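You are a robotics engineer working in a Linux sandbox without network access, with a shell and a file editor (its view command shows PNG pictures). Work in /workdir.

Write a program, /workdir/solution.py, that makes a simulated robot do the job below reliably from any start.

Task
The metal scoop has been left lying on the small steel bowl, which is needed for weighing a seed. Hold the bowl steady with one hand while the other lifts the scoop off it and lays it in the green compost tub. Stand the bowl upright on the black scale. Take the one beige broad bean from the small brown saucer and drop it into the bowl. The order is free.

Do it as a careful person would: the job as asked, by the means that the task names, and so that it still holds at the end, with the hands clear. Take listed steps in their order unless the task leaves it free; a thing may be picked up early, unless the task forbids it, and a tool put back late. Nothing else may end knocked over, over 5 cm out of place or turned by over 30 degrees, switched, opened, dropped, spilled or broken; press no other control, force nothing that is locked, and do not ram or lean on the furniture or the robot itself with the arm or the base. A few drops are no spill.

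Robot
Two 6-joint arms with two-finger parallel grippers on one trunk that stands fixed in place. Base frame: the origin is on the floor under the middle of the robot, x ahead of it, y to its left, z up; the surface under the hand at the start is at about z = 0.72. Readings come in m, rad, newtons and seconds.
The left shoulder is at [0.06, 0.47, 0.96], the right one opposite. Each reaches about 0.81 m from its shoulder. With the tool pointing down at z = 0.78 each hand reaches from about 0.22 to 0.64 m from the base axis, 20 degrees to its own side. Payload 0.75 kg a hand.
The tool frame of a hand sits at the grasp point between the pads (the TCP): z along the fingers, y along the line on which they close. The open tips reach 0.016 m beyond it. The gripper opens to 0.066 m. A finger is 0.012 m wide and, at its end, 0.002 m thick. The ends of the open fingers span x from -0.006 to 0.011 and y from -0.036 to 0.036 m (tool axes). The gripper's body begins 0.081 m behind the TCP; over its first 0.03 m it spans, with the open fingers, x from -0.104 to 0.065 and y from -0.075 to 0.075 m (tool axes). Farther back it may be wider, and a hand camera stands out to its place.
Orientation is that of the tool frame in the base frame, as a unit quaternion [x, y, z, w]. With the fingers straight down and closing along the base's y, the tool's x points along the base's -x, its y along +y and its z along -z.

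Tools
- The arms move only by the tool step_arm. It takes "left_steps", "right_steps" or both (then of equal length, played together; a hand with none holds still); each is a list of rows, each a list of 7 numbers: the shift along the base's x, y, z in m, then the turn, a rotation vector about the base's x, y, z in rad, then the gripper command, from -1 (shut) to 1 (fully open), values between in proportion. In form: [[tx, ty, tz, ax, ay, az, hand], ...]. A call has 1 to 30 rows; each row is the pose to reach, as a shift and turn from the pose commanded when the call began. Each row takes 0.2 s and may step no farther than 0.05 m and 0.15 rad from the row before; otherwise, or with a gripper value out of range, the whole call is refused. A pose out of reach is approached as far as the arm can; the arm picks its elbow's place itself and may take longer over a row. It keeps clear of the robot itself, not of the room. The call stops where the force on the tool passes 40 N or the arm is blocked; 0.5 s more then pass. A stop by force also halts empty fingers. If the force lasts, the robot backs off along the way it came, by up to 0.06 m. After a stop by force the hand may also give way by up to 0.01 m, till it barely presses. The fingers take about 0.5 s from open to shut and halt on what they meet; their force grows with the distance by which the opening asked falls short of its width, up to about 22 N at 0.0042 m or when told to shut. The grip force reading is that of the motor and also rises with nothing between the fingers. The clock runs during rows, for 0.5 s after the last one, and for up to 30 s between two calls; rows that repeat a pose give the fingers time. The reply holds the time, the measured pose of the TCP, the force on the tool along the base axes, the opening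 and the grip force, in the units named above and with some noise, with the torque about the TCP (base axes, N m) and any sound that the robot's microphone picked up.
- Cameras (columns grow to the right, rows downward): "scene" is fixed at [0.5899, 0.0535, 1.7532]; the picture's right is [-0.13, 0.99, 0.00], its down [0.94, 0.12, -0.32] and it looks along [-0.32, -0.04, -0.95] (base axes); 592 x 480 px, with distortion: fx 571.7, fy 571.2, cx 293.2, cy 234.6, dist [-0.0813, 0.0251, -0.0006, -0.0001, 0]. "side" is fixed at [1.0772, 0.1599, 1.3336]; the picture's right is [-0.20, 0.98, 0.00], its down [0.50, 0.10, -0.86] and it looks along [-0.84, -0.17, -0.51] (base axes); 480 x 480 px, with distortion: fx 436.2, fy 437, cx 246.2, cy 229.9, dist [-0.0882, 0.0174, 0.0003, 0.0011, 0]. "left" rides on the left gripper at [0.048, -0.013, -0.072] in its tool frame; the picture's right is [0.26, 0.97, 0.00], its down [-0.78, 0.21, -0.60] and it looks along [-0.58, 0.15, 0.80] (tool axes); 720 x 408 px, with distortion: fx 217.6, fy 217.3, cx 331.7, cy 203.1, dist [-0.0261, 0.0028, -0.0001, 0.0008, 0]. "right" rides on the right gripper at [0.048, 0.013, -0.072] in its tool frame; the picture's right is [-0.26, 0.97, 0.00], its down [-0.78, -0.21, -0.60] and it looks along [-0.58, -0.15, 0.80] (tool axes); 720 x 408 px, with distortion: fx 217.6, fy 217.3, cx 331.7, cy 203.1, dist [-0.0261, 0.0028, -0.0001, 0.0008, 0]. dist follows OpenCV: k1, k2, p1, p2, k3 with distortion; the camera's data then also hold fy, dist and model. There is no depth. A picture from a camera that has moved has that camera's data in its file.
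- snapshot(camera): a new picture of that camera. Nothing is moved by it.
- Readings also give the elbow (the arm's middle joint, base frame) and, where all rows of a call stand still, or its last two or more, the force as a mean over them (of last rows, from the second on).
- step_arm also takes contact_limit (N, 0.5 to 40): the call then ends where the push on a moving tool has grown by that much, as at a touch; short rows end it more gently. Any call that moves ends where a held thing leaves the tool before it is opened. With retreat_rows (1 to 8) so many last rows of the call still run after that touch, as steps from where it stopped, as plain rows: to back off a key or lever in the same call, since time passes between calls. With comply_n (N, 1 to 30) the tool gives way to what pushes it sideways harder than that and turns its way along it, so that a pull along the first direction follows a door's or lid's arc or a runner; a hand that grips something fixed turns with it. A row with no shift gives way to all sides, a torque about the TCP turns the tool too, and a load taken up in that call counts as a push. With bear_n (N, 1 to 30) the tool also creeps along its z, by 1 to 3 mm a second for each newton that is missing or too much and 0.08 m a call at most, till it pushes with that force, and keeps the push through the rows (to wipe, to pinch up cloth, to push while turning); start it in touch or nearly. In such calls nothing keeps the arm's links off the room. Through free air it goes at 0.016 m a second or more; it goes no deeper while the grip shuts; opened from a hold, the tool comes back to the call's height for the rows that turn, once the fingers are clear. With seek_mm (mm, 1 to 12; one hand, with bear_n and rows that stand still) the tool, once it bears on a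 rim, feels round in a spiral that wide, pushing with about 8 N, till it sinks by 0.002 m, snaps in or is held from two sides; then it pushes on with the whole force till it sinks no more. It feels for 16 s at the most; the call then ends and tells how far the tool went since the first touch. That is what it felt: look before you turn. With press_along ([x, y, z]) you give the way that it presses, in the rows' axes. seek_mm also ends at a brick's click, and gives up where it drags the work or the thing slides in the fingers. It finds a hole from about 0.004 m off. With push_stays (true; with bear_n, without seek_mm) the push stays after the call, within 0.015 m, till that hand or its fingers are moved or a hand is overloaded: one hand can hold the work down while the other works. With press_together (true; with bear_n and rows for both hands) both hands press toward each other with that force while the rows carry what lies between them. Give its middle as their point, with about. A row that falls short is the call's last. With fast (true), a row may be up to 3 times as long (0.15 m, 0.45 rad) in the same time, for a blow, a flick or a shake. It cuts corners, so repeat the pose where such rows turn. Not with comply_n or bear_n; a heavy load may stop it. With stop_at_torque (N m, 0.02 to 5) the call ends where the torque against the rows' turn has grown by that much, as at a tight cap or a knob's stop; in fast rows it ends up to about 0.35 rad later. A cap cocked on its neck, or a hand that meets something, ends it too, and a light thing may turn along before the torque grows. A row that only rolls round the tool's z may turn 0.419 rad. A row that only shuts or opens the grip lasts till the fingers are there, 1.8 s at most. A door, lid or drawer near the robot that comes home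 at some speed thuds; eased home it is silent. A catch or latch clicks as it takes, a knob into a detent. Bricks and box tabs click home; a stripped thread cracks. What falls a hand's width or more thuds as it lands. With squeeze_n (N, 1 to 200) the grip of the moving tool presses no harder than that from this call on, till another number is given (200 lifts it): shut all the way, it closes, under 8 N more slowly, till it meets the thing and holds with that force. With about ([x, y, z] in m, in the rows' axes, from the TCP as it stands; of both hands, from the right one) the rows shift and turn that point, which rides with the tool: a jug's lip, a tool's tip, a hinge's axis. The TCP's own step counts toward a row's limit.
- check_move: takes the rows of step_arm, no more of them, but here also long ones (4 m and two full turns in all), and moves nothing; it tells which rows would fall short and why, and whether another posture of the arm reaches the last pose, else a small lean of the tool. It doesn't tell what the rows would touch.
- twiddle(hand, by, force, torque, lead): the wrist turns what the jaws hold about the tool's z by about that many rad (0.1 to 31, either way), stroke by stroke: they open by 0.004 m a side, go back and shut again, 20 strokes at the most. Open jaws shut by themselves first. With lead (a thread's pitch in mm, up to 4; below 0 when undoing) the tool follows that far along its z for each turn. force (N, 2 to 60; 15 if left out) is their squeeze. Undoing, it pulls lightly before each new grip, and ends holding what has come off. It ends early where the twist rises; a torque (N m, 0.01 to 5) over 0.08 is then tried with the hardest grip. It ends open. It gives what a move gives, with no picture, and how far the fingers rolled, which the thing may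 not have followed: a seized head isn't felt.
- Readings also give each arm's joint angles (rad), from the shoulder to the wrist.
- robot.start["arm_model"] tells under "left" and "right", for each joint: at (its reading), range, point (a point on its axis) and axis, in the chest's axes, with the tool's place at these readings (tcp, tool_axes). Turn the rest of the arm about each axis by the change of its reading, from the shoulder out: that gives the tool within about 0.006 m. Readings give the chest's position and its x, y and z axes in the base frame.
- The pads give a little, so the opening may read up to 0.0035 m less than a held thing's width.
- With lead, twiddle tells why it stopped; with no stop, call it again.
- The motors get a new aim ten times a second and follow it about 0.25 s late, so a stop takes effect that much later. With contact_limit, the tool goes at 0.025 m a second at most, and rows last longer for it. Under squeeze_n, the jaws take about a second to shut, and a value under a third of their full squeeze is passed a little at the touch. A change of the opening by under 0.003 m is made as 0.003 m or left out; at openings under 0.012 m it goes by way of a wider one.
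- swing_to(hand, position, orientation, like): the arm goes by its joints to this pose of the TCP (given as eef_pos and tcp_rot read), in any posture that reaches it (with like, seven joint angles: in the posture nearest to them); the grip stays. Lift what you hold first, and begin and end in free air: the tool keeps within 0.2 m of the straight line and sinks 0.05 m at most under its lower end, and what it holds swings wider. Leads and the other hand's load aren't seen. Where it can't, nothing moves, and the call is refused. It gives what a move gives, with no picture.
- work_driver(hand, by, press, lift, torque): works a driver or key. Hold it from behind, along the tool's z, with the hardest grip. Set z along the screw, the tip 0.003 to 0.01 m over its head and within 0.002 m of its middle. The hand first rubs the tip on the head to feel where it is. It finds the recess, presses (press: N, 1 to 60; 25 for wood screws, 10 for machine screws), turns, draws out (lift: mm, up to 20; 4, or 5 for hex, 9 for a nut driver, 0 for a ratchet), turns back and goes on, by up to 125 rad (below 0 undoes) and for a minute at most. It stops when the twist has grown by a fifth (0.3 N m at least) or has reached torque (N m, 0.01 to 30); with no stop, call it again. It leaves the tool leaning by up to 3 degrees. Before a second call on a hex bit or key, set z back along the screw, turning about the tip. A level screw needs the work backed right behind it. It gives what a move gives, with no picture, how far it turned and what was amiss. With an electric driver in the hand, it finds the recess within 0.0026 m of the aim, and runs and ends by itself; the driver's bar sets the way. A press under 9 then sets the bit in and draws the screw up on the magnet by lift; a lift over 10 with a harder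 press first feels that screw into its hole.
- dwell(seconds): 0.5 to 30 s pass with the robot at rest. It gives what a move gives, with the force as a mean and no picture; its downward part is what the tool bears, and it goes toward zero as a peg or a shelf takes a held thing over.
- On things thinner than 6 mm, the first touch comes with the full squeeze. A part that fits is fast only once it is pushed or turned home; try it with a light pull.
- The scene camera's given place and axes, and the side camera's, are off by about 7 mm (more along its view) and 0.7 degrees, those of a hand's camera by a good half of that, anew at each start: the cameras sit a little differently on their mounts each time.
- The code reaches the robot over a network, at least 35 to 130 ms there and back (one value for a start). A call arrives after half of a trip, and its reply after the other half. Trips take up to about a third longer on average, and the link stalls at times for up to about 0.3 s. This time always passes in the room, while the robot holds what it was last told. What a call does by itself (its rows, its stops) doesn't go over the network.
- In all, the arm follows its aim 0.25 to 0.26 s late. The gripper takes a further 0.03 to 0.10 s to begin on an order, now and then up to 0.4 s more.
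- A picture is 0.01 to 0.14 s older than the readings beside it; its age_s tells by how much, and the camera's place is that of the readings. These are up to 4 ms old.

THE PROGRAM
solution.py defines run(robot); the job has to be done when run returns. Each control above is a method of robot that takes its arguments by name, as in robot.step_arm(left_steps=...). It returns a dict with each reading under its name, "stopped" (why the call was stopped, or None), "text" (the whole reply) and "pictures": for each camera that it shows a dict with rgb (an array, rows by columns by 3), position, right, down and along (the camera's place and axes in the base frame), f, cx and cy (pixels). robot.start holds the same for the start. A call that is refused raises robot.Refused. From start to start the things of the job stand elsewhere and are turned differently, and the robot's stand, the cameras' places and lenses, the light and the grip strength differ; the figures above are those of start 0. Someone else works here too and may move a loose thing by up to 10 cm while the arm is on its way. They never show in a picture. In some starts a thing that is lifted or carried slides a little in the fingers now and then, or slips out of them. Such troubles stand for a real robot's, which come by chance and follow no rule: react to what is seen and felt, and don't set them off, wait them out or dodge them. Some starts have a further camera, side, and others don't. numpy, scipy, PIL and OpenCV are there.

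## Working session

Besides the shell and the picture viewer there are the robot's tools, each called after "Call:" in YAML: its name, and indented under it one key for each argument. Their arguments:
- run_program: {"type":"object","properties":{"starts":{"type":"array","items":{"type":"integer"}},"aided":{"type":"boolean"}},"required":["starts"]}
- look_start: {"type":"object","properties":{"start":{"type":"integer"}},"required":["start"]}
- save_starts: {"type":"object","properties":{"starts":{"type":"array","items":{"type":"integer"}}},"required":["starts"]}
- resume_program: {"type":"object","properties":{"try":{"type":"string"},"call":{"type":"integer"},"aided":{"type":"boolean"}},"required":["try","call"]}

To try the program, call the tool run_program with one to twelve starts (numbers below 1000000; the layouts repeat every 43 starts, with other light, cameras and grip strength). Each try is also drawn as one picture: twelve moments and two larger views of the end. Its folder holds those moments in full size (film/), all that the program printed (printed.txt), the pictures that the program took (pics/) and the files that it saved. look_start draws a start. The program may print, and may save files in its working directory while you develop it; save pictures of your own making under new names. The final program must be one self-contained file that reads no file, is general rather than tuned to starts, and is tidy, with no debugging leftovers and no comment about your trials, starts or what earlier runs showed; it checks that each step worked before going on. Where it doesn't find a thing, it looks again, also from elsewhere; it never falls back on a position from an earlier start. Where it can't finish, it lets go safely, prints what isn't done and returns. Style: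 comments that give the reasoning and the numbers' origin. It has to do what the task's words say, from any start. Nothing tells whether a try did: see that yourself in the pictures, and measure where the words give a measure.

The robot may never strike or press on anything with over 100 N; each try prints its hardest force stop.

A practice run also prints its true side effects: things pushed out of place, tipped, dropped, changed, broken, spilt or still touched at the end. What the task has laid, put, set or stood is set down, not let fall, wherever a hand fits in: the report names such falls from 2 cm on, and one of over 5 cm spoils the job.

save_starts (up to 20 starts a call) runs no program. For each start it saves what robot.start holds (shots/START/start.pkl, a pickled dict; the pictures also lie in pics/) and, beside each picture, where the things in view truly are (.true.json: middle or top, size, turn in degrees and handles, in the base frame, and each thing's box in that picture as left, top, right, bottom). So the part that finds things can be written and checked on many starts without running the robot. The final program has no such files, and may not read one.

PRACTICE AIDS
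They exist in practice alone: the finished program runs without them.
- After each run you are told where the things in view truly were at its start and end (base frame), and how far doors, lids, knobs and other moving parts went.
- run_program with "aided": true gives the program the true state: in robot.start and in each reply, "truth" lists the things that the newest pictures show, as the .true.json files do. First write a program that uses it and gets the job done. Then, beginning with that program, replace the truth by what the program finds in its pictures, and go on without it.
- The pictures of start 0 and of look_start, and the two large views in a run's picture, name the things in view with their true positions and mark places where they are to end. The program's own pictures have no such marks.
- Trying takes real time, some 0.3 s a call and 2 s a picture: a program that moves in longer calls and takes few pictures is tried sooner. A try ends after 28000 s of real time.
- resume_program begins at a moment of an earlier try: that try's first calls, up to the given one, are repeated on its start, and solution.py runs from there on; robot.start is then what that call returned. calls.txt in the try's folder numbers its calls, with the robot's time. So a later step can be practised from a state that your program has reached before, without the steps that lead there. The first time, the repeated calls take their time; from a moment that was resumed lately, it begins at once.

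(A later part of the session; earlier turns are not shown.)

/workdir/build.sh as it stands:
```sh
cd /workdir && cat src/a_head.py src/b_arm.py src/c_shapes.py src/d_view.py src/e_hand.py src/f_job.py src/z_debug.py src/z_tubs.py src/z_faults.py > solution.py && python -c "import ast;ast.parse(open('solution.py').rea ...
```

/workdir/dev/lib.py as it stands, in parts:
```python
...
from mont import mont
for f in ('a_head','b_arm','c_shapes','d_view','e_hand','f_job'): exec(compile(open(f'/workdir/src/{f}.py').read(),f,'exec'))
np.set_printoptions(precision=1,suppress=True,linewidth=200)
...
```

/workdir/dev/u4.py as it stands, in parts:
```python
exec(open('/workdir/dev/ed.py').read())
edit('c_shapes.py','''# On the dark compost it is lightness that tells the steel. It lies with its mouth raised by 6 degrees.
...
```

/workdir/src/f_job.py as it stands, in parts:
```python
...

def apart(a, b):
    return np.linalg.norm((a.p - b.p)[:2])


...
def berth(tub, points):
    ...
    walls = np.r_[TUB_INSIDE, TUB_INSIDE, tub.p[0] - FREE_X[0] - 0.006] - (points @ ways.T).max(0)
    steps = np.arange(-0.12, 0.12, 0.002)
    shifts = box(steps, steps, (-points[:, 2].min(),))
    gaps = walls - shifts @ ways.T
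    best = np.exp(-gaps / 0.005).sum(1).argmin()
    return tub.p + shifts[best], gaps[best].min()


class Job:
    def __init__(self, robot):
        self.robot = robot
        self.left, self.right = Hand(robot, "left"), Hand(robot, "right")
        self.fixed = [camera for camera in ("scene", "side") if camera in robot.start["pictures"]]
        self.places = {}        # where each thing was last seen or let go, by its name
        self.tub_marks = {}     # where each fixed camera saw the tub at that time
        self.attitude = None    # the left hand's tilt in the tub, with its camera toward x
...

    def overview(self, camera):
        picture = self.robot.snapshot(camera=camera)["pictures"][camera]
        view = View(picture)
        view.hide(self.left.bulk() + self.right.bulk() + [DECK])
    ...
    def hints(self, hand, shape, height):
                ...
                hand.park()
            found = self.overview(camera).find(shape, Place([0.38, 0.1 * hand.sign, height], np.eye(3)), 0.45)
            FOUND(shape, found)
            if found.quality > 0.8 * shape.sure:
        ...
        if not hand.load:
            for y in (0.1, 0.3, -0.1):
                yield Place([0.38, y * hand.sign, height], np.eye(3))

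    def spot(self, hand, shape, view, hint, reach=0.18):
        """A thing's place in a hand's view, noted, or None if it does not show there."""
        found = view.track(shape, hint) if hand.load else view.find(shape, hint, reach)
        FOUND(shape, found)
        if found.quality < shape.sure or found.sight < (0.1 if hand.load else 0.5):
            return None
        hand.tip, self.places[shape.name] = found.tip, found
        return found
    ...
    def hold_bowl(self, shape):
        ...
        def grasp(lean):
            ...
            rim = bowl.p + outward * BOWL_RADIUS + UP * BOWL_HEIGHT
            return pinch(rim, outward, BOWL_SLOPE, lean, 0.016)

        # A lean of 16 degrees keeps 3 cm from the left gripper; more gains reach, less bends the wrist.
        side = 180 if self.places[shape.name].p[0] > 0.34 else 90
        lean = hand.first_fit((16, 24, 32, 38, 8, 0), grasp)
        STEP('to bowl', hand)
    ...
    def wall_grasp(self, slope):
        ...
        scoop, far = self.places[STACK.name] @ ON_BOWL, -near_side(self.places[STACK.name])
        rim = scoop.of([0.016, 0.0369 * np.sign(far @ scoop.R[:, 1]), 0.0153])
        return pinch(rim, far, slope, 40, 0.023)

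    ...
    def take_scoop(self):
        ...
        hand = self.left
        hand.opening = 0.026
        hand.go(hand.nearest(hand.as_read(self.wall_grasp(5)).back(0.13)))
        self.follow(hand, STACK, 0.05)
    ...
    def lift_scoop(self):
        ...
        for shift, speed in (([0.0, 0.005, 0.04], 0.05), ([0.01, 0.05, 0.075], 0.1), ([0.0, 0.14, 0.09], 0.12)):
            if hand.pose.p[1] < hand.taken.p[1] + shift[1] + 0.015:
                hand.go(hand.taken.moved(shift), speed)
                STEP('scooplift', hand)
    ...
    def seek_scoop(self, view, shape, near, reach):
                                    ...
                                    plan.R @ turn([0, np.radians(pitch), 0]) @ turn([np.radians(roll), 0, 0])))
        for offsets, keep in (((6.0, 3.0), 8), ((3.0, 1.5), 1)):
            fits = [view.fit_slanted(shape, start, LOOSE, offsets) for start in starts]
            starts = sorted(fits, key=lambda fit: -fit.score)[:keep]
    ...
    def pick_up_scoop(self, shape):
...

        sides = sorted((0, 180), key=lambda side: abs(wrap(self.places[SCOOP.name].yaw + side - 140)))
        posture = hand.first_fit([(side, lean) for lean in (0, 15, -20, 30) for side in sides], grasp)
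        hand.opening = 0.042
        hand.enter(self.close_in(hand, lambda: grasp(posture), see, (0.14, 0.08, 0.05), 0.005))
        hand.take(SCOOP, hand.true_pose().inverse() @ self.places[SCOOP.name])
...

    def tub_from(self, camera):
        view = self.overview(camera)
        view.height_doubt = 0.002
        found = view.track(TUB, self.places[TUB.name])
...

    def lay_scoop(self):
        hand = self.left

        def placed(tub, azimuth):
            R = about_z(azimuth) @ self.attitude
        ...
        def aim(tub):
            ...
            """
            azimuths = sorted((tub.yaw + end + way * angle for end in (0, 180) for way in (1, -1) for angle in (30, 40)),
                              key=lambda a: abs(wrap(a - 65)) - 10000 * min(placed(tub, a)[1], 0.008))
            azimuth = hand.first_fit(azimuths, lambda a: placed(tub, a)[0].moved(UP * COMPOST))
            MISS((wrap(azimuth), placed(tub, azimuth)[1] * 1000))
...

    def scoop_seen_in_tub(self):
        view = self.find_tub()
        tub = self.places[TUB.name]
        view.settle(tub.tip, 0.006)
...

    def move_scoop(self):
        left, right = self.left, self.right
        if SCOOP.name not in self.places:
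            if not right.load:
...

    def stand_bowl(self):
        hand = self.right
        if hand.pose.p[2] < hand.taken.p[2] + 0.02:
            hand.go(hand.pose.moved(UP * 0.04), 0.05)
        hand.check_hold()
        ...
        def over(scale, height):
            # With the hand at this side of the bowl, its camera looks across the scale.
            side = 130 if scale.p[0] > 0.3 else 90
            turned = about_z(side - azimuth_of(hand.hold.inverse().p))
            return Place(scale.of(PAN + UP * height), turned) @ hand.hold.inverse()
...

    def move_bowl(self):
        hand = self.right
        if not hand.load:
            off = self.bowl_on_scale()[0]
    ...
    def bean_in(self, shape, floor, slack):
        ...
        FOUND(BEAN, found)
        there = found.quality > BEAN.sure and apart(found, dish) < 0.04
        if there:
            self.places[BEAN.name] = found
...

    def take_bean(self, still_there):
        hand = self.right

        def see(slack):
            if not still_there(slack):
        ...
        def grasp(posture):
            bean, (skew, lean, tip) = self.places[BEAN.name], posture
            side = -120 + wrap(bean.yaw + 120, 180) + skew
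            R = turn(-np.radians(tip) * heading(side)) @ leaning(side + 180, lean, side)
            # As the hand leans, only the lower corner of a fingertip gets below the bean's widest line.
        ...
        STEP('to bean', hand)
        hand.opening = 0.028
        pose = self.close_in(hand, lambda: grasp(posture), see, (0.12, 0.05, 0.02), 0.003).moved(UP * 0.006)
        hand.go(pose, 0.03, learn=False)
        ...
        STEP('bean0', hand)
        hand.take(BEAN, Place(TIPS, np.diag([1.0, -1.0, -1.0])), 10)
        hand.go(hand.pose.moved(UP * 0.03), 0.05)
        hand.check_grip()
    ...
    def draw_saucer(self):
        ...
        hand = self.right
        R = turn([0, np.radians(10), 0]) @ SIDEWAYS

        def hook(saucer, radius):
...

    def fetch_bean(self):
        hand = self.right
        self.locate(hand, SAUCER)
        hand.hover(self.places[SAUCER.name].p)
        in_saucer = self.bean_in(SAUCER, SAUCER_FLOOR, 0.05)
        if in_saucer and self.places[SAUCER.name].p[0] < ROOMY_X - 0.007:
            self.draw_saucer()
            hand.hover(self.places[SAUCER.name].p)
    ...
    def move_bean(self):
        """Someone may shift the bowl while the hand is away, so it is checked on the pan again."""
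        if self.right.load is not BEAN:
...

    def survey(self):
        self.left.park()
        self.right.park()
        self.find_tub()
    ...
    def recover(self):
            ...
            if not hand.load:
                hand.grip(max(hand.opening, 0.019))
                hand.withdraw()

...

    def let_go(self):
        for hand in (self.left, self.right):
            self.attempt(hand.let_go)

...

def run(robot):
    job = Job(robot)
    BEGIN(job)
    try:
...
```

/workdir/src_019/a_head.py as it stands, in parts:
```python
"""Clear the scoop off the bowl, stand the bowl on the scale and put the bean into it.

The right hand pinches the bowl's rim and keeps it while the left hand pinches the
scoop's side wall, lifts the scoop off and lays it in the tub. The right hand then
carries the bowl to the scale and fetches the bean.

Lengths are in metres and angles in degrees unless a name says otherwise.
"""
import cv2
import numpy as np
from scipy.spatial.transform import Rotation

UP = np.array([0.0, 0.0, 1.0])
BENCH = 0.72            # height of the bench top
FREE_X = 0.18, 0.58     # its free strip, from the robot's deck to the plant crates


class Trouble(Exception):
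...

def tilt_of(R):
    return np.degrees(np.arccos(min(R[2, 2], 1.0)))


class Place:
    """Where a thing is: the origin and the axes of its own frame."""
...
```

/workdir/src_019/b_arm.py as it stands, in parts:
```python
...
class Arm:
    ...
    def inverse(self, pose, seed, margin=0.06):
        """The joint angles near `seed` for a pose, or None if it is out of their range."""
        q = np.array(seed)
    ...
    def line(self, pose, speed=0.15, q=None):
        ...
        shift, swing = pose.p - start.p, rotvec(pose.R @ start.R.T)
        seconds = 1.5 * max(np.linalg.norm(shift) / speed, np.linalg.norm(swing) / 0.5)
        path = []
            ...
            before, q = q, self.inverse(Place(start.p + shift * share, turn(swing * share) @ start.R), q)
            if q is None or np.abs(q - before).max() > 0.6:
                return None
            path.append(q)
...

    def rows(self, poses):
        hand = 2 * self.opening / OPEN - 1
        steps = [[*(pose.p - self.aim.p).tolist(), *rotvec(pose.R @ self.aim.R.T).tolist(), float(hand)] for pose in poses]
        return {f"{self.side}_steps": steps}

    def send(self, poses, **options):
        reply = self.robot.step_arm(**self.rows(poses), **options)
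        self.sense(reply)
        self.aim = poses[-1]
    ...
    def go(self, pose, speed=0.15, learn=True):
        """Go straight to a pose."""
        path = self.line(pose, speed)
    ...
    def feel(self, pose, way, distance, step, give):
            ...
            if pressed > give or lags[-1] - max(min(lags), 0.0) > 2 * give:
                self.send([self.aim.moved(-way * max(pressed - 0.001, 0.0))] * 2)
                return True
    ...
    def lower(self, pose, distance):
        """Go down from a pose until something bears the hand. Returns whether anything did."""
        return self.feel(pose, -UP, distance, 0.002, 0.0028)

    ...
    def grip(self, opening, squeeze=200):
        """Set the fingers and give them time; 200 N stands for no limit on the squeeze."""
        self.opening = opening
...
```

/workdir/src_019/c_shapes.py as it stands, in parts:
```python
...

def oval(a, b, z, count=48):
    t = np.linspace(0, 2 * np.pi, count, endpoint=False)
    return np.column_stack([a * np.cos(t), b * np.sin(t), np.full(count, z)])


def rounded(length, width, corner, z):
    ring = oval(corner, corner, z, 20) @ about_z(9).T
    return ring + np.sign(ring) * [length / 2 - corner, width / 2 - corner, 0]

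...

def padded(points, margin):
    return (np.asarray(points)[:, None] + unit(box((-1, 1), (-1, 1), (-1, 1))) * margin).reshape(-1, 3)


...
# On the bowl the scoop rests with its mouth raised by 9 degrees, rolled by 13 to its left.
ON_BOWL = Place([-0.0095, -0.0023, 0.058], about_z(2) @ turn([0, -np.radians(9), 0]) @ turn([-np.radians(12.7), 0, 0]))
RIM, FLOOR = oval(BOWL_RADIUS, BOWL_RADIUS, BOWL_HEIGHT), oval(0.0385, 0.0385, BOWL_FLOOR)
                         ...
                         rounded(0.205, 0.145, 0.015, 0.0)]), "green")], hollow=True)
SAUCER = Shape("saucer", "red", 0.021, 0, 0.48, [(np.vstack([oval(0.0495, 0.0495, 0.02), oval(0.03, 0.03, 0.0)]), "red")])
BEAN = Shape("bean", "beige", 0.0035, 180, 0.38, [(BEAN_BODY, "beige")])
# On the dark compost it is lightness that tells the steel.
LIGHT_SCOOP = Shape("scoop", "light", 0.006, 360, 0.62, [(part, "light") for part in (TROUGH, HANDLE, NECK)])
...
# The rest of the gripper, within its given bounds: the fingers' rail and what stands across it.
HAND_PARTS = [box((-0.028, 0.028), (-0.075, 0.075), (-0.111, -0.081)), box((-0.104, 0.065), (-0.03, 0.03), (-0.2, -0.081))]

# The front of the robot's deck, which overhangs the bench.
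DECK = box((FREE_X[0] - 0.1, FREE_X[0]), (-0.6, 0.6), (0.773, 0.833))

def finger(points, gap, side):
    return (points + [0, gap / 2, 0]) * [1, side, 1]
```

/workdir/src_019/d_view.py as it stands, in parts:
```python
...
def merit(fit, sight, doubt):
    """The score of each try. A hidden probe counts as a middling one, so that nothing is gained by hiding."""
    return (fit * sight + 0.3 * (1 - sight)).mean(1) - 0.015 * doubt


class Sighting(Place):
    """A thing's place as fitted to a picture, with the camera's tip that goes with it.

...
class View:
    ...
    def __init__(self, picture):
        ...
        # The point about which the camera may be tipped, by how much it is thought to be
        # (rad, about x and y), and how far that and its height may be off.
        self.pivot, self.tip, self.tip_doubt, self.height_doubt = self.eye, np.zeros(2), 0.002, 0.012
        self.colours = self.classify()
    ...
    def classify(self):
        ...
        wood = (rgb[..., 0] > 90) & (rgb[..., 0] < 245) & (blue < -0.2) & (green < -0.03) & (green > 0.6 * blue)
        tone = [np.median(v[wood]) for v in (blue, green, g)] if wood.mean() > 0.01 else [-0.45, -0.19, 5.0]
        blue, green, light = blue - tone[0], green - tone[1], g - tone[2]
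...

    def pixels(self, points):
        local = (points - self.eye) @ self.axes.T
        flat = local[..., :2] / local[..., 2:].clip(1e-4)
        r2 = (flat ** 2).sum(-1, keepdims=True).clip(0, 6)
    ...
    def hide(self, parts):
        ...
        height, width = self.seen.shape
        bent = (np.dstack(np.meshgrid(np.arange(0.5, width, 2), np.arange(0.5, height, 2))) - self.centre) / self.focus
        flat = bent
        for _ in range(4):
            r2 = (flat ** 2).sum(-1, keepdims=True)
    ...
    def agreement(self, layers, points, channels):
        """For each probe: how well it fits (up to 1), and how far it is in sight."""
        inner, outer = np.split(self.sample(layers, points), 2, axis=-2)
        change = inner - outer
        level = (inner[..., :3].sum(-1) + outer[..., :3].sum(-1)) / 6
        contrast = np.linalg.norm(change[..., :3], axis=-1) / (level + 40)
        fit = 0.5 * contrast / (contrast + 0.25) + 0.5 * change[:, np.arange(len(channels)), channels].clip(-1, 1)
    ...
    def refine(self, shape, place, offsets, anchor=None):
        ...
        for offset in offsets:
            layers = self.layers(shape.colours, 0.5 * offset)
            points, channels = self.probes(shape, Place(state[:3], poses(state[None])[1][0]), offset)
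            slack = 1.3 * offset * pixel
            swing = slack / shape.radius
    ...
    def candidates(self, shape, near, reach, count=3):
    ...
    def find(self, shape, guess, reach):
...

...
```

Call:
run_program:
  starts: [46,57,53]
  aided: true

```text
start 46: the program ran to its end; ended at 308 s after 219 calls; force stops 0; side effects: none; picture: runs/021_start46/film.png
truly, at the start (base frame, m): weighing dish middle [0.405, 0.05, 0.743], turned -90.0 degrees; compost scoop middle [0.405, 0.041, 0.778], turned -89.0 degrees; compost tub middle [0.361, 0.384, 0.765], turned 102.0 degrees; seed scale pan top [0.393, -0.2, 0.738], turned -90.0 degrees; broad bean seed middle [0.28, -0.05, 0.727], turned -90.0 degrees; bean saucer middle [0.28, -0.05, 0.73], turned -90.0 degrees; seed scale middle [0.375, -0.2, 0.729], turned -90.0 degrees; seed scale tare button middle [0.289, -0.255, 0.739], slid to -0.0 (shut 0.0, open 0.002); tansy leaves middle [0.625, 0.03, 0.842], turned to 0.3 degrees (shut 0.0, open 75.0); comfrey leaves middle [0.621, 0.316, 0.861], turned to 0.0 degrees (shut 0.0, open 75.0); comfrey leaves middle [0.616, 0.361, 0.871], turned to 0.2 degrees (shut 0.0, open 75.0); tansy leaves middle [0.64, 0.083, 0.844], turned to -0.0 degrees (shut 0.0, open 75.0); tansy leaves middle [0.665, -0.091, 0.844], turned to 0.1 degrees (shut 0.0, open 75.0); wire card holder middle [0.637, -0.28, 0.983], turned -90.0 degrees; tansy leaves middle [0.666, -0.038, 0.831], turned to 0.0 degrees (shut 0.0, open 75.0)
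truly, at the end (base frame, m): weighing dish middle [0.397, -0.2, 0.761], turned 177.0 degrees; compost scoop middle [0.359, 0.382, 0.761], turned -109.0 degrees; compost tub middle [0.361, 0.384, 0.765], turned 102.0 degrees; seed scale pan top [0.393, -0.2, 0.738], turned -90.0 degrees; broad bean seed middle [0.395, -0.2, 0.745], turned -138.0 degrees; seed scale tare button middle [0.289, -0.255, 0.739], slid to -0.0 (shut 0.0, open 0.002); seed scale middle [0.375, -0.2, 0.729], turned -90.0 degrees; wire card holder middle [0.637, -0.28, 0.983], turned -90.0 degrees; comfrey leaves middle [0.616, 0.361, 0.871], turned to 0.2 degrees (shut 0.0, open 75.0); comfrey leaves middle [0.607, 0.46, 0.88], turned to 0.6 degrees (shut 0.0, open 75.0); comfrey leaves middle [0.621, 0.316, 0.861], turned to 0.0 degrees (shut 0.0, open 75.0); comfrey leaves middle [0.641, 0.436, 0.872], turned to -0.3 degrees (shut 0.0, open 75.0); tagetes leaves middle [0.669, -0.389, 0.882], turned to 0.1 degrees (shut 0.0, open 75.0); tagetes leaves middle [0.665, -0.486, 0.88], turned to -0.0 degrees (shut 0.0, open 75.0); comfrey plant middle [0.622, 0.334, 0.769], turned -93.0 degrees; bean saucer middle [0.278, -0.05, 0.73], turned -90.0 degrees
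truly, parts that move: seed scale tare button slides from 0 (shut) to 2 (open) mm: -0 at the start, -0 to -0 on the way, -0 at the end; tansy leaves turns from 0 (shut) to 75 (open) degrees: 0.3 at the start, -0 to 0.3 on the way, 0.3 at the end; comfrey leaves turns from 0 (shut) to 75 (open) degrees: 0 at the start, 0 to 0.2 on the way, 0 at the end; tansy leaves turns from 0 (shut) to 75 (open) degrees: 0.1 at the start, 0 to 0.1 on the way, 0 at the end; comfrey leaves turns from 0 (shut) to 75 (open) degrees: 0.6 at the start, -0.3 to 0.6 on the way, -0.3 at the end; tagetes leaves turns from 0 (shut) to 75 (open) degrees: 0.1 at the start, 0.1 to 0.1 on the way, 0.1 at the end; tagetes leaves turns from 0 (shut) to 75 (open) degrees: -0 at the start, -0 to -0 on the way, -0 at the end; tagetes leaves turns from 0 (shut) to 75 (open) degrees: 0.1 at the start, 0.1 to 0.1 on the way, 0.1 at the end
Done.

start 57: the program ran to its end; ended at 325 s after 223 calls; force stops 0; side effects: none; picture: runs/021_start57/film.png
truly, at the start (base frame, m): weighing dish middle [0.405, -0.05, 0.743], turned -90.0 degrees; compost scoop middle [0.405, -0.059, 0.778], turned -89.0 degrees; compost tub middle [0.3, 0.224, 0.765], turned -91.0 degrees; seed scale pan top [0.393, -0.3, 0.738], turned -90.0 degrees; broad bean seed middle [0.28, -0.15, 0.727], turned -90.0 degrees; seed scale middle [0.375, -0.3, 0.729], turned -90.0 degrees; bean saucer middle [0.28, -0.15, 0.73], turned -90.0 degrees; seed scale tare button middle [0.289, -0.355, 0.739], slid to -0.0 (shut 0.0, open 0.002); wire card holder middle [0.637, -0.38, 0.983], turned -90.0 degrees; tansy leaves middle [0.625, -0.07, 0.842], turned to 0.3 degrees (shut 0.0, open 75.0); tansy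 leaves middle [0.665, -0.191, 0.844], turned to 0.1 degrees (shut 0.0, open 75.0); tansy leaves middle [0.666, -0.138, 0.831], turned to 0.0 degrees (shut 0.0, open 75.0); tansy leaves middle [0.64, -0.017, 0.844], turned to -0.0 degrees (shut 0.0, open 75.0); tansy plant middle [0.668, -0.169, 0.766], turned -86.0 degrees; tansy plant middle [0.638, -0.042, 0.766], turned -93.0 degrees; comfrey leaves middle [0.621, 0.216, 0.861], turned to 0.0 degrees (shut 0.0, open 75.0)
truly, at the end (base frame, m): weighing dish middle [0.398, -0.299, 0.761], turned -178.0 degrees; compost scoop middle [0.304, 0.231, 0.763], turned -124.0 degrees; compost tub middle [0.3, 0.224, 0.765], turned -91.0 degrees; seed scale pan top [0.393, -0.3, 0.738], turned -90.0 degrees; broad bean seed middle [0.415, -0.322, 0.745], turned -133.0 degrees; seed scale tare button middle [0.289, -0.355, 0.739], slid to -0.0 (shut 0.0, open 0.002); seed scale middle [0.375, -0.3, 0.729], turned -90.0 degrees; wire card holder middle [0.637, -0.38, 0.983], turned -90.0 degrees; comfrey leaves middle [0.607, 0.36, 0.88], turned to 0.6 degrees (shut 0.0, open 75.0); bean saucer middle [0.28, -0.149, 0.73], turned -90.0 degrees; comfrey leaves middle [0.616, 0.261, 0.871], turned to 0.2 degrees (shut 0.0, open 75.0); comfrey leaves middle [0.641, 0.336, 0.872], turned to -0.3 degrees (shut 0.0, open 75.0); comfrey leaves middle [0.621, 0.216, 0.861], turned to 0.0 degrees (shut 0.0, open 75.0); tagetes leaves middle [0.669, -0.489, 0.882], turned to 0.1 degrees (shut 0.0, open 75.0); comfrey plant middle [0.63, 0.352, 0.769], turned -87.0 degrees; tansy leaves middle [0.665, -0.191, 0.844], turned to 0.1 degrees (shut 0.0, open 75.0)
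truly, parts that move: seed scale tare button slides from 0 (shut) to 2 (open) mm: -0 at the start, -0 to -0 on the way, -0 at the end; tansy leaves turns from 0 (shut) to 75 (open) degrees: 0.3 at the start, -0 to 0.3 on the way, 0.3 at the end; tansy leaves turns from 0 (shut) to 75 (open) degrees: 0.1 at the start, 0 to 0.1 on the way, 0 at the end; comfrey leaves turns from 0 (shut) to 75 (open) degrees: 0 at the start, 0 to 0.6 on the way, 0.6 at the end; comfrey leaves turns from 0 (shut) to 75 (open) degrees: 0.6 at the start, -0.3 to 0.6 on the way, -0.3 at the end; comfrey leaves turns from 0 (shut) to 75 (open) degrees: 0.2 at the start, 0 to 0.2 on the way, 0 at the end; tagetes leaves turns from 0 (shut) to 75 (open) degrees: 0.1 at the start, 0.1 to 0.1 on the way, 0.1 at the end; tansy leaves turns from 0 (shut) to 75 (open) degrees: 0.3 at the start, 0.3 to 0.3 on the way, 0.3 at the end
Done.

start 53: the program ran to its end; ended at 319 s after 222 calls; force stops 0; side effects: none; picture: runs/021_start53/film.png
truly, at the start (base frame, m): weighing dish middle [0.455, -0.05, 0.743], turned -90.0 degrees; compost scoop middle [0.455, -0.06, 0.778], turned -89.0 degrees; compost tub middle [0.336, 0.315, 0.765], turned -96.0 degrees; seed scale pan top [0.443, -0.3, 0.738], turned -90.0 degrees; broad bean seed middle [0.33, -0.15, 0.727], turned -90.0 degrees; bean saucer middle [0.33, -0.15, 0.73], turned -90.0 degrees; seed scale middle [0.425, -0.3, 0.729], turned -90.0 degrees; seed scale tare button middle [0.339, -0.355, 0.739], slid to -0.0 (shut 0.0, open 0.002); tansy leaves middle [0.674, -0.07, 0.842], turned to 0.3 degrees (shut 0.0, open 75.0); comfrey leaves middle [0.671, 0.216, 0.861], turned to 0.0 degrees (shut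 0.0, open 75.0); tansy leaves middle [0.715, -0.191, 0.844], turned to 0.1 degrees (shut 0.0, open 75.0); comfrey leaves middle [0.666, 0.261, 0.871], turned to 0.2 degrees (shut 0.0, open 75.0); tansy leaves middle [0.716, -0.139, 0.831], turned to 0.0 degrees (shut 0.0, open 75.0); tansy leaves middle [0.69, -0.018, 0.844], turned to -0.0 degrees (shut 0.0, open 75.0); wire card holder middle [0.687, -0.38, 0.983], turned -90.0 degrees; tansy plant middle [0.688, -0.043, 0.766], turned -93.0 degrees
truly, at the end (base frame, m): weighing dish middle [0.447, -0.3, 0.761], turned 175.0 degrees; compost scoop middle [0.339, 0.318, 0.763], turned -127.0 degrees; compost tub middle [0.336, 0.315, 0.765], turned -96.0 degrees; seed scale pan top [0.443, -0.3, 0.738], turned -90.0 degrees; broad bean seed middle [0.443, -0.3, 0.745], turned -126.0 degrees; seed scale tare button middle [0.339, -0.355, 0.739], slid to -0.0 (shut 0.0, open 0.002); seed scale middle [0.425, -0.3, 0.729], turned -90.0 degrees; bean saucer middle [0.335, -0.149, 0.73], turned -90.0 degrees; comfrey leaves middle [0.657, 0.36, 0.88], turned to 0.6 degrees (shut 0.0, open 75.0); wire card holder middle [0.687, -0.38, 0.983], turned -90.0 degrees; comfrey leaves middle [0.666, 0.261, 0.871], turned to 0.2 degrees (shut 0.0, open 75.0); comfrey leaves middle [0.691, 0.335, 0.872], turned to -0.3 degrees (shut 0.0, open 75.0); comfrey leaves middle [0.671, 0.216, 0.861], turned to 0.0 degrees (shut 0.0, open 75.0)
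truly, parts that move: seed scale tare button slides from 0 (shut) to 2 (open) mm: -0 at the start, -0 to -0 on the way, -0 at the end; tansy leaves turns from 0 (shut) to 75 (open) degrees: 0.3 at the start, -0 to 0.3 on the way, -0 at the end; comfrey leaves turns from 0 (shut) to 75 (open) degrees: 0 at the start, 0 to 0.2 on the way, 0 at the end; tansy leaves turns from 0 (shut) to 75 (open) degrees: 0.1 at the start, 0 to 0.1 on the way, 0 at the end; comfrey leaves turns from 0 (shut) to 75 (open) degrees: 0.6 at the start, 0 to 0.6 on the way, 0.6 at the end; comfrey leaves turns from 0 (shut) to 75 (open) degrees: 0.6 at the start, -0.3 to 0.6 on the way, -0.3 at the end; tagetes leaves turns from 0 (shut) to 75 (open) degrees: 0.1 at the start, 0.1 to 0.1 on the way, 0.1 at the end; tansy leaves turns from 0 (shut) to 75 (open) degrees: 0.3 at the start, 0.3 to 0.3 on the way, 0.3 at the end
Done.
```

```bash
cd /workdir
echo "FAULTS = {}" > src/z_faults.py
python dev/seg.py 021_start57 "inbowl" "XXXX" 200 | grep "dish" | cut -c1-60 | head -3; grep -A1 "inbowl\|bowllift\|stood\|at bowl\|held bowl" runs/021_start57/out.txt | grep -o "bean \[[^|]*" | tail -6
cat > dev/strip.py <<'E'
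import re, ast
text = ''.join(open(f'/workdir/src/{n}.py').read() for n in ('a_head', 'b_arm', 'c_shapes', 'd_view', 'e_hand', 'f_job'))
text = re.sub(r'^ *(TEXT|MOVE|LOWER|LEARN|CALIB|LOOK|FOUND|STEP|MISS|TROUBLE)\(.*\n', '', text, flags=re.M)
text = text[:text.index('def run(robot):')] + 'def run(robot):\n    Job(robot).do()\n'
text = re.sub(r'\n{2,}(# -{64})', r'\n\n\n\1', text)
tree = ast.parse(text)
open('/workdir/final.py', 'w').write(text)
names = [n.name for n in ast.walk(tree) if isinstance(n, (ast.FunctionDef, ast.ClassDef))] + [t.id for n in tree.body if isinstance(n, ast.Assign) for t in ast.walk(n) if isinstance(t, ast.Name) and isinstance(t.ctx, ast.Store)]
print('unused', [n for n in set(names) if len(re.findall(rf'\b{n}\b', text)) < 2])
print('long', [i + 1 for i, l in enumerate(text.split('\n')) if len(l) > 120], len(text.split('\n')), 'lines')
E
python dev/strip.py; python -m pyflakes final.py 2>&1 | head
```

```text
 [58] inbowl right gap 14.6 | dish [363 -283 761] y-130 t0 |
 [60] to bowl right gap 66.1 | dish [363 -283 761] y-130 t0 
 [65] at bowl right gap 19.3 | dish [363 -283 761] y-130 t0 
bean [ 280. -150.  727.] y-90 t0
bean [ 362. -285.  759.] y-93 t0 
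bean [ 360. -285.  745.] y-94 t0
bean [ 353. -286.  746.] y-95 t1 
bean [ 394. -293.  775.] y-115 t2 
bean [ 415. -322.  745.] y-133 t0
unused ['__matmul__', 'tilt_of']
long [240, 379, 396, 616, 653, 752, 1178, 1356] 1481 lines
python3.13: No module named pyflakes
```

```bash
cd /workdir; python - <<'E'
exec(open('dev/ed.py').read())

between('a_head.py','"""Clear the scoop','import cv2','''"""Clear the scoop off the bowl, stand the bowl on the scale and put the bean into it.

The right hand pinches the bowl's rim and keeps it while the left hand pinches the
scoop's side wall, lifts the scoop off and lays it in the tub. The right hand then
carries the bowl to the scale and fetches the bean. If the saucer stands so near the
robot's deck that the hand has no room over it, it is first drawn out by some 3 cm.

Things are found by fitting their known outlines to the pictures. Every grasp is closed
in on with the hand's own camera, every step is checked by a look afterwards, and a step
that has not worked is taken up again from what the cameras show then.

Lengths are in metres and angles in degrees unless a name says otherwise.
"""
''')
edit('a_head.py','''def tilt_of(R):
    return np.degrees(np.arccos(min(R[2, 2], 1.0)))


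''','',
'''FREE_X = 0.18, 0.58     # its free strip, from the robot's deck to the plant crates
''','''FREE_X = 0.18, 0.58     # its free strip, from the robot's deck to the plant crates
MID_X = sum(FREE_X) / 2
''')

edit('b_arm.py',
'''        """The joint angles near `seed` for a pose, or None if it is out of their range."""''',
'''        """The joint angles near `seed` for a pose, or None if it is not `margin` (rad) within their range."""''',
'''        seconds = 1.5 * max(''','''        # The peak speed is 1.5 times the mean, 0.5 rad/s for a turn, and a row lasts 0.2 s.
        seconds = 1.5 * max(''',
'''            if q is None or np.abs(q - before).max() > 0.6:
''','''            if q is None or np.abs(q - before).max() > 0.6:    # a leap like that is the wrist flipping over
''',
'''        steps = [[*(pose.p - self.aim.p).tolist(), *rotvec(pose.R @ self.aim.R.T).tolist(), float(hand)] for pose in poses]
''','''        steps = [np.r_[pose.p - self.aim.p, rotvec(pose.R @ self.aim.R.T), hand].tolist() for pose in poses]
''',
'''    def rows(self, poses):
''','''    def rows(self, poses):
        """Poses as the argument of step_arm and check_move."""
''',
'''    def send(self, poses, **options):
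''','''    def send(self, poses, **options):
        """Command these poses as they are, and take the new readings."""
''',
'''        """Go straight to a pose."""''','''        """Go straight to a pose. A move that is short or may touch something says nothing of the lag."""''',
'''                self.send([self.aim.moved(''','''                # Take the push off again, all but a millimetre.
                self.send([self.aim.moved(''',
'''        """Go down from a pose until something bears the hand. Returns whether anything did."""
''','''        """Go down from a pose until something bears the hand, with 6 N or so. Returns whether anything did."""
''',
'''        """Set the fingers and give them time; 200 N stands for no limit on the squeeze."""''',
'''        """Set the fingers and give them the 1.2 s that they may need; 200 N lifts the limit on the squeeze."""''')

edit('c_shapes.py',
'''def oval(a, b, z, count=48):
''','''def oval(a, b, z, count=48):
    """A level ellipse with these half axes."""
''',
'''def rounded(length, width, corner, z):
''','''def rounded(length, width, corner, z):
    """A level rectangle with round corners."""
''',
'''def padded(points, margin):
''','''def padded(points, margin):
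    """Corner points of a convex part that is larger all round."""
''',
'''SAUCER = Shape("saucer", "red", 0.021, 0, 0.48, [(np.vstack([oval(0.0495, 0.0495, 0.02), oval(0.03, 0.03, 0.0)]), "red")])
''','''SAUCER = Shape("saucer", "red", 0.021, 0, 0.48,
               [(np.vstack([oval(0.0495, 0.0495, 0.02), oval(0.03, 0.03, 0.0)]), "red")])
''',
'''HAND_PARTS = [box((-0.028, 0.028), (-0.075, 0.075), (-0.111, -0.081)), box((-0.104, 0.065), (-0.03, 0.03), (-0.2, -0.081))]
''','''HAND_PARTS = [box((-0.028, 0.028), (-0.075, 0.075), (-0.111, -0.081)),
              box((-0.104, 0.065), (-0.03, 0.03), (-0.2, -0.081))]
''',
'''def finger(points, gap, side):
''','''def finger(points, gap, side):
    """Points of the finger on this side (1 or -1) of the TCP, at this opening."""
''')
edit('c_shapes.py','''ON_BOWL = Place([-0.0095, -0.0023, 0.058], about_z(2) @ turn([0, -np.radians(9), 0]) @ turn([-np.radians(12.7), 0, 0]))''',
'''ON_BOWL = Place([-0.0095, -0.0023, 0.058], about_z(2) @ turn(np.radians([0, -9, 0])) @ turn(np.radians([-12.7, 0, 0])))''')

edit('d_view.py',
'''    """The score of each try. A hidden probe counts as a middling one, so that nothing is gained by hiding."""
''','''    """The score of each try.

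    A hidden probe counts as a middling one, so that nothing is gained by hiding. `doubt`, the
    squared distance from what was expected, weighs little: it only settles what the picture leaves open.
    """
''',
'''        # (rad, about x and y), and how far that and its height may be off.
''','''        # (rad, about x and y), and how far that and its height may be off. A fixed camera's
        # given place is good to about 12 mm along its view; its tip is left to the hand cameras.
''',
'''        tone = [np.median(v[wood])''','''        # With next to no wood in sight, its tone in white light has to do.
        tone = [np.median(v[wood])''',
'''    def pixels(self, points):
''','''    def pixels(self, points):
        """Column and row of points in the base frame, with the lens's distortion."""
''',
'''        """For each probe: how well it fits (up to 1), and how far it is in sight."""
''','''        """For each probe: how well it fits (up to 1), and how far it is in sight.

        Half of the fit is an edge of any kind, and half the thing's colour lying on its inner side.
        """
''',
'''            layers = self.layers(shape.colours, 0.5 * offset)
            points, channels = self.probes(shape, Place(state[:3]''','''            layers = self.layers(shape.colours, 0.5 * offset)
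            points, channels = self.probes(shape, Place(state[:3]''',
'''            slack = 1.3 * offset * pixel
''','''            # The tries spread about as far as the probes reach.
            slack = 1.3 * offset * pixel
''',
'''        plan = ((layers[..., 4] - {"light": 0.0, "yellow": 0.2}.get(shape.colour, 0.5)) * layers[..., 3]).astype(np.float32)
''','''        neutral = {"light": 0.0, "yellow": 0.2}.get(shape.colour, 0.5)     # what a hidden pixel counts as
        plan = ((layers[..., 4] - neutral) * layers[..., 3]).astype(np.float32)
''',
'''        return self.best(shape, [Place(start.p, start.R @ tilt) for start in starts] + [guess, Place(starts[0].p, guess.R)])
''','''        tilted = [Place(start.p, start.R @ tilt) for start in starts]
        return self.best(shape, tilted + [guess, Place(starts[0].p, guess.R)])
''',
'''        """The place of a thing that was seen before: near there, unless it fits clearly better elsewhere."""
''','''        """The place of a thing that was seen before: near there, unless it fits clearly better elsewhere.

        It may have been moved by 10 cm, and two views differ by up to 3 cm.
        """
''')
edit('d_view.py','''        bent = (np.dstack(np.meshgrid(np.arange(0.5, width, 2), np.arange(0.5, height, 2))) - self.centre) / self.focus
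        flat = bent
''','''        grid = np.dstack(np.meshgrid(np.arange(0.5, width, 2), np.arange(0.5, height, 2)))
        flat = bent = (grid - self.centre) / self.focus
''')

edit('e_hand.py',
'''        self.shift = np.zeros(3)
        for offset, spread, count''','''        # From coarse to fine: a camera sits about 4 mm off its given place, and 16 mm at the worst.
        self.shift = np.zeros(3)
        for offset, spread, count''',
'''    def fingers(self):
''','''    def fingers(self):
        """The fingers' convex parts in the base frame."""
''',
'''    def carried(self):
        return [padded((self.pose @ self.hold).of(corners), 0.004) for corners, _ in self.load.parts] if self.load else []
''','''    def carried(self):
        """The load's convex parts, with 4 mm for the doubt in its hold."""
        parts = self.load.parts if self.load else []
        return [padded((self.pose @ self.hold).of(corners), 0.004) for corners, _ in parts]
''',
'''        if self.gap > 0.012 and not self.load:
''','''        if self.gap > 0.012 and not self.load:      # the fingers' inner edges show only with a gap between them
''',
'''        view.pivot, view.tip, view.tip_doubt = self.pose.p, self.tip, 0.06
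''','''        view.pivot, view.tip, view.tip_doubt = self.pose.p, self.tip, 0.06      # rad: half the largest error
''',
'''        """A picture from 30 cm above the bench, with a point in its middle."""''',
'''        """A picture from 30 cm above the bench; the point lies 5 cm ahead, where the fingers leave it free."""''',
'''        """Feel along the fingers up to a pose. Returns whether they met something on the way."""''',
'''        """Feel along the fingers up to a pose. Returns whether they met something, with 8 N or so, on the way."""''',
'''    def take(self, shape, hold, squeeze=200):
''','''    def take(self, shape, hold, squeeze=200):
        """Shut the fingers on a thing whose place in the hand is to be `hold`."""
''',
'''        doubt = np.array([0.02, 0.02, 0.008, 0.15, 0.15, 0.01])
''','''        # A bowl may hang 9 degrees (0.15 rad) askew; its turn about its own axis does not show.
        doubt = np.array([0.02, 0.02, 0.008, 0.15, 0.15, 0.01])
''',
'''    def release(self, opening):
''','''    def release(self, opening):
        """Open the fingers on a load that has got to its place."""
''',
'''    def overreach(self, pose):
''','''    def overreach(self, pose):
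        """By how much a pose lies beyond easy reach; the wrist is 20 cm behind the TCP."""
''',
'''    def true_pose(self):
''','''    def true_pose(self):
        """The reading without its tip."""
''')
E
python dev/strip.py; grep -n "" final.py | awk 'length>126' 
```

```text
unused ['MID_X', '__matmul__']
long [1215, 1393] 1518 lines
1393:        posture = hand.first_fit(((0, 0, 0), (0, 0, 3), (0, 0, 6), (0, 15, 3), (-15, 25, 6), (-30, 25, 6), (-30, 35, 6)), grasp)
```

```bash
cd /workdir; python - <<'E'
exec(open('dev/ed.py').read())
edit('f_job.py',
'''def apart(a, b):
''','''def apart(a, b):
    """The level distance between two places."""
''',
'''    steps = np.arange(-0.12, 0.12, 0.002)
''','''    steps = np.arange(-0.12, 0.12, 0.002)       # half the tub's length either way
''',
'''    best = np.exp(-gaps / 0.005).sum(1).argmin()
''','''    # A soft least gap, so that the other gaps are evened out as well.
    best = np.exp(-gaps / 0.005).sum(1).argmin()
''',
'''class Job:
''','''class Job:
    """The three steps, their checks and what is known of the things.

    Each step first looks at how things stand, so it can be called again after a mishap.
    """

''',
'''    def overview(self, camera):
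''','''    def overview(self, camera):
        """A fixed camera's picture, with the arms and the deck left out."""
''',
'''            found = self.overview(camera).find(shape, Place([0.38, 0.1 * hand.sign, height], np.eye(3)), 0.45)
''','''            # 45 cm round this point takes in all of the bench that the hand can work on.
            found = self.overview(camera).find(shape, Place([MID_X, 0.1 * hand.sign, height], np.eye(3)), 0.45)
''',
'''            for y in (0.1, 0.3, -0.1):
                yield Place([0.38, y * hand.sign, height], np.eye(3))
''','''            for y in (0.1, 0.3, -0.1):      # the looks overlap by half
                yield Place([MID_X, y * hand.sign, height], np.eye(3))
''',
'''        """A thing's place in a hand's view, noted, or None if it does not show there."""
''','''        """A thing's place in a hand's view, noted, or None if it does not show there.

        The usual reach allows for a thing moved by 10 cm and for the error of a hint. Half of the
        outline has to be in sight, or a tenth where the load fills the picture.
        """
''',
'''        # A lean of 16 degrees keeps 3 cm from the left gripper; more gains reach, less bends the wrist.
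        side = 180 if self.places[shape.name].p[0] > 0.34 else 90
''','''        # A bare bowl within 16 cm of the deck leaves the hand no room behind it, and is taken from the left.
        side = 180 if self.places[shape.name].p[0] > FREE_X[0] + 0.16 else 90
        # A lean of 16 degrees keeps 3 cm from the left gripper; more gains reach, less bends the wrist.
''',
'''            return pinch(rim, outward, BOWL_SLOPE, lean, 0.016)
''','''            return pinch(rim, outward, BOWL_SLOPE, lean, 0.016)     # the upper third of the wall
''',
'''        rim = scoop.of([0.016, 0.0369 * np.sign(far @ scoop.R[:, 1]), 0.0153])
''','''        # At the trough's second station the wall is highest, and near the scoop's balance.
        rim = scoop.of([0.016, 0.0369 * np.sign(far @ scoop.R[:, 1]), 0.0153])
''',
'''        hand.opening = 0.026
''','''        hand.opening = 0.026    # a centimetre of room on either side of the curved wall
''',
'''            if hand.pose.p[1] < hand.taken.p[1] + shift[1] + 0.015:
''','''            if hand.pose.p[1] < hand.taken.p[1] + shift[1] + 0.015:     # not back to a point already passed
''',
'''        for offsets, keep in (((6.0, 3.0), 8), ((3.0, 1.5), 1)):
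''','''        # All starts are fitted roughly, and the best eight of them finely.
        for offsets, keep in (((6.0, 3.0), 8), ((3.0, 1.5), 1)):
''',
'''        sides = sorted((0, 180), key=lambda side: abs(wrap(self.places[SCOOP.name].yaw + side - 140)))
''','''        # With its camera toward 140 degrees the left wrist is in the middle of its roll.
        sides = sorted((0, 180), key=lambda side: abs(wrap(self.places[SCOOP.name].yaw + side - 140)))
''',
'''        hand.opening = 0.042
''','''        hand.opening = 0.042    # a centimetre of room on either side of the handle
''',
'''    def tub_from(self, camera):
''','''    def tub_from(self, camera):
        """The tub as a fixed camera sees it, or None if less than a third of it shows."""
''',
'''    def lay_scoop(self):
        hand = self.left
''','''    def lay_scoop(self):
        """Carry the scoop over the tub, see that the tub is still there, and lower it onto the compost."""
        hand = self.left
''',
'''            azimuths = sorted((tub.yaw + end + way * angle for end in (0, 180) for way in (1, -1) for angle in (30, 40)),
                              key=lambda a: abs(wrap(a - 65)) - 10000 * min(placed(tub, a)[1], 0.008))
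''','''            azimuths = [tub.yaw + end + way * angle for end in (0, 180) for way in (1, -1) for angle in (30, 40)]
            azimuths.sort(key=lambda a: abs(wrap(a - 65)) - 10000 * min(placed(tub, a)[1], 0.008))
''',
'''    def scoop_seen_in_tub(self):
''','''    def scoop_seen_in_tub(self):
        """Look into the tub from above. Its own outline tells how that picture is tipped."""
''',
'''    def move_scoop(self):
''','''    def move_scoop(self):
        """The first step. The right hand keeps the bowl from before the scoop is touched."""
''',
'''    def stand_bowl(self):
        hand = self.right
''','''    def stand_bowl(self):
        """Lift the held bowl over the saucer's height, carry it over the pan and lower it till it stands."""
        hand = self.right
''',
'''            # With the hand at this side of the bowl, its camera looks across the scale.
            side = 130 if scale.p[0] > 0.3 else 90
''','''            # With the hand at this side of the bowl, its camera looks across the scale; near
            # the deck it has to be farther round.
            side = 130 if scale.p[0] > FREE_X[0] + 0.12 else 90
''',
'''    def move_bowl(self):
''','''    def move_bowl(self):
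        """The second step. A bowl that is not in the hand is taken from wherever it stands."""
''',
'''        there = found.quality > BEAN.sure and apart(found, dish) < 0.04
''','''        there = found.quality > BEAN.sure and apart(found, dish) < 0.04     # either floor is 38 mm in radius at most
''',
'''    def take_bean(self, still_there):
        hand = self.right
''','''    def take_bean(self, still_there):
        """Pinch the bean across its width, with the fingertips down on what it lies on."""
        hand = self.right
''',
'''            side = -120 + wrap(bean.yaw + 120, 180) + skew
''','''            # Of the two ways round, the one nearer to -120 degrees suits the wrist's roll and clears the deck.
            side = -120 + wrap(bean.yaw + 120, 180) + skew
''',
'''        posture = hand.first_fit(((0, 0, 0), (0, 0, 3), (0, 0, 6), (0, 15, 3), (-15, 25, 6), (-30, 25, 6), (-30, 35, 6)), grasp)
''','''        postures = (0, 0, 0), (0, 0, 3), (0, 0, 6), (0, 15, 3), (-15, 25, 6), (-30, 25, 6), (-30, 35, 6)
        posture = hand.first_fit(postures, grasp)
''',
'''        hand.opening = 0.028
''','''        hand.opening = 0.028    # 6 mm of room on either side of the bean
''',
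'''        hand.take(BEAN, Place(TIPS, np.diag([1.0, -1.0, -1.0])), 10)
''','''        # 10 N hold a seed of a gram or two many times over, and are less apt to flick it out than 22.
        hand.take(BEAN, Place(TIPS, np.diag([1.0, -1.0, -1.0])), 10)
''',
'''        R = turn([0, np.radians(10), 0]) @ SIDEWAYS
''','''        R = turn([0, np.radians(10), 0]) @ SIDEWAYS     # leaning away from the deck
''',
'''    def fetch_bean(self):
''','''    def fetch_bean(self):
        """Take the bean from the saucer or, if it has got away, from where it lies."""
''',
'''        if in_saucer and self.places[SAUCER.name].p[0] < ROOMY_X - 0.007:
''','''        # The last 7 mm are made up by tipping the hand.
        if in_saucer and self.places[SAUCER.name].p[0] < ROOMY_X - 0.007:
''',
'''        """Someone may shift the bowl while the hand is away, so it is checked on the pan again."""''',
'''        """The third step. Someone may shift the bowl while the hand is away, so it is checked on the pan again."""''',
'''    def survey(self):
''','''    def survey(self):
        """Find the tub and the scale while the hands are empty and their cameras see well."""
''',
'''                hand.grip(max(hand.opening, 0.019))
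''','''                hand.grip(max(hand.opening, 0.019))     # enough to free a rim, and not so wide as to push things
''',
'''    def let_go(self):
        for hand''','''    def let_go(self):
        """Leave both hands empty and clear of the things."""
        for hand''')
E
python dev/strip.py; sh build.sh; python - <<'E'
# the tidied code must be the same program: compare syntax trees without docstrings
import ast,difflib
def norm(d):
    t=ast.parse(''.join(open(f'/workdir/{d}/{n}.py').read() for n in ('a_head','b_arm','c_shapes','d_view','e_hand','f_job')))
    for n in ast.walk(t):
        if isinstance(n,(ast.FunctionDef,ast.ClassDef,ast.Module)) and ast.get_docstring(n): n.body=n.body[1:] or [ast.Pass()]
    return ast.unparse(t).split('\n')
for l in difflib.unified_diff(norm('src_019'),norm('src'),lineterm='',n=0):
    if not l.startswith('@@'): print(l[:190])
E
```

```text
unused ['__matmul__']
long [] 1550 lines
 1670 10620 85725 solution.py
--- 
+++ 
+MID_X = sum(FREE_X) / 2
-
-def tilt_of(R):
-    return np.degrees(np.arccos(min(R[2, 2], 1.0)))
-        steps = [[*(pose.p - self.aim.p).tolist(), *rotvec(pose.R @ self.aim.R.T).tolist(), float(hand)] for pose in poses]
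+        steps = [np.r_[pose.p - self.aim.p, rotvec(pose.R @ self.aim.R.T), hand].tolist() for pose in poses]
-ON_BOWL = Place([-0.0095, -0.0023, 0.058], about_z(2) @ turn([0, -np.radians(9), 0]) @ turn([-np.radians(12.7), 0, 0]))
+ON_BOWL = Place([-0.0095, -0.0023, 0.058], about_z(2) @ turn(np.radians([0, -9, 0])) @ turn(np.radians([-12.7, 0, 0])))
-        bent = (np.dstack(np.meshgrid(np.arange(0.5, width, 2), np.arange(0.5, height, 2))) - self.centre) / self.focus
-        flat = bent
+        grid = np.dstack(np.meshgrid(np.arange(0.5, width, 2), np.arange(0.5, height, 2)))
+        flat = bent = (grid - self.centre) / self.focus
-        plan = ((layers[..., 4] - {'light': 0.0, 'yellow': 0.2}.get(shape.colour, 0.5)) * layers[..., 3]).astype(np.float32)
+        neutral = {'light': 0.0, 'yellow': 0.2}.get(shape.colour, 0.5)
+        plan = ((layers[..., 4] - neutral) * layers[..., 3]).astype(np.float32)
-        return self.best(shape, [Place(start.p, start.R @ tilt) for start in starts] + [guess, Place(starts[0].p, guess.R)])
+        tilted = [Place(start.p, start.R @ tilt) for start in starts]
+        return self.best(shape, tilted + [guess, Place(starts[0].p, guess.R)])
-        return [padded((self.pose @ self.hold).of(corners), 0.004) for corners, _ in self.load.parts] if self.load else []
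+        parts = self.load.parts if self.load else []
+        return [padded((self.pose @ self.hold).of(corners), 0.004) for corners, _ in parts]
-            found = self.overview(camera).find(shape, Place([0.38, 0.1 * hand.sign, height], np.eye(3)), 0.45)
+            found = self.overview(camera).find(shape, Place([MID_X, 0.1 * hand.sign, height], np.eye(3)), 0.45)
-                yield Place([0.38, y * hand.sign, height], np.eye(3))
+                yield Place([MID_X, y * hand.sign, height], np.eye(3))
-        side = 180 if self.places[shape.name].p[0] > 0.34 else 90
+        side = 180 if self.places[shape.name].p[0] > FREE_X[0] + 0.16 else 90
-            azimuths = sorted((tub.yaw + end + way * angle for end in (0, 180) for way in (1, -1) for angle in (30, 40)), key=lambda a: abs(wrap(a - 65)) - 10000 * min(placed(tub, a)[1], 0.
+            azimuths = [tub.yaw + end + way * angle for end in (0, 180) for way in (1, -1) for angle in (30, 40)]
+            azimuths.sort(key=lambda a: abs(wrap(a - 65)) - 10000 * min(placed(tub, a)[1], 0.008))
-            side = 130 if scale.p[0] > 0.3 else 90
+            side = 130 if scale.p[0] > FREE_X[0] + 0.12 else 90
-        posture = hand.first_fit(((0, 0, 0), (0, 0, 3), (0, 0, 6), (0, 15, 3), (-15, 25, 6), (-30, 25, 6), (-30, 35, 6)), grasp)
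+        postures = ((0, 0, 0), (0, 0, 3), (0, 0, 6), (0, 15, 3), (-15, 25, 6), (-30, 25, 6), (-30, 35, 6))
+        posture = hand.first_fit(postures, grasp)
-        if not self.right.load:
-            if BEAN.name in self.places and self.bean_in_bowl():
-                return
+        if self.right.load is not BEAN:
+            if BEAN.name in self.places:
+                self.move_bowl()
+                if self.bean_in_bowl():
+                    return
+        self.move_bowl()
```

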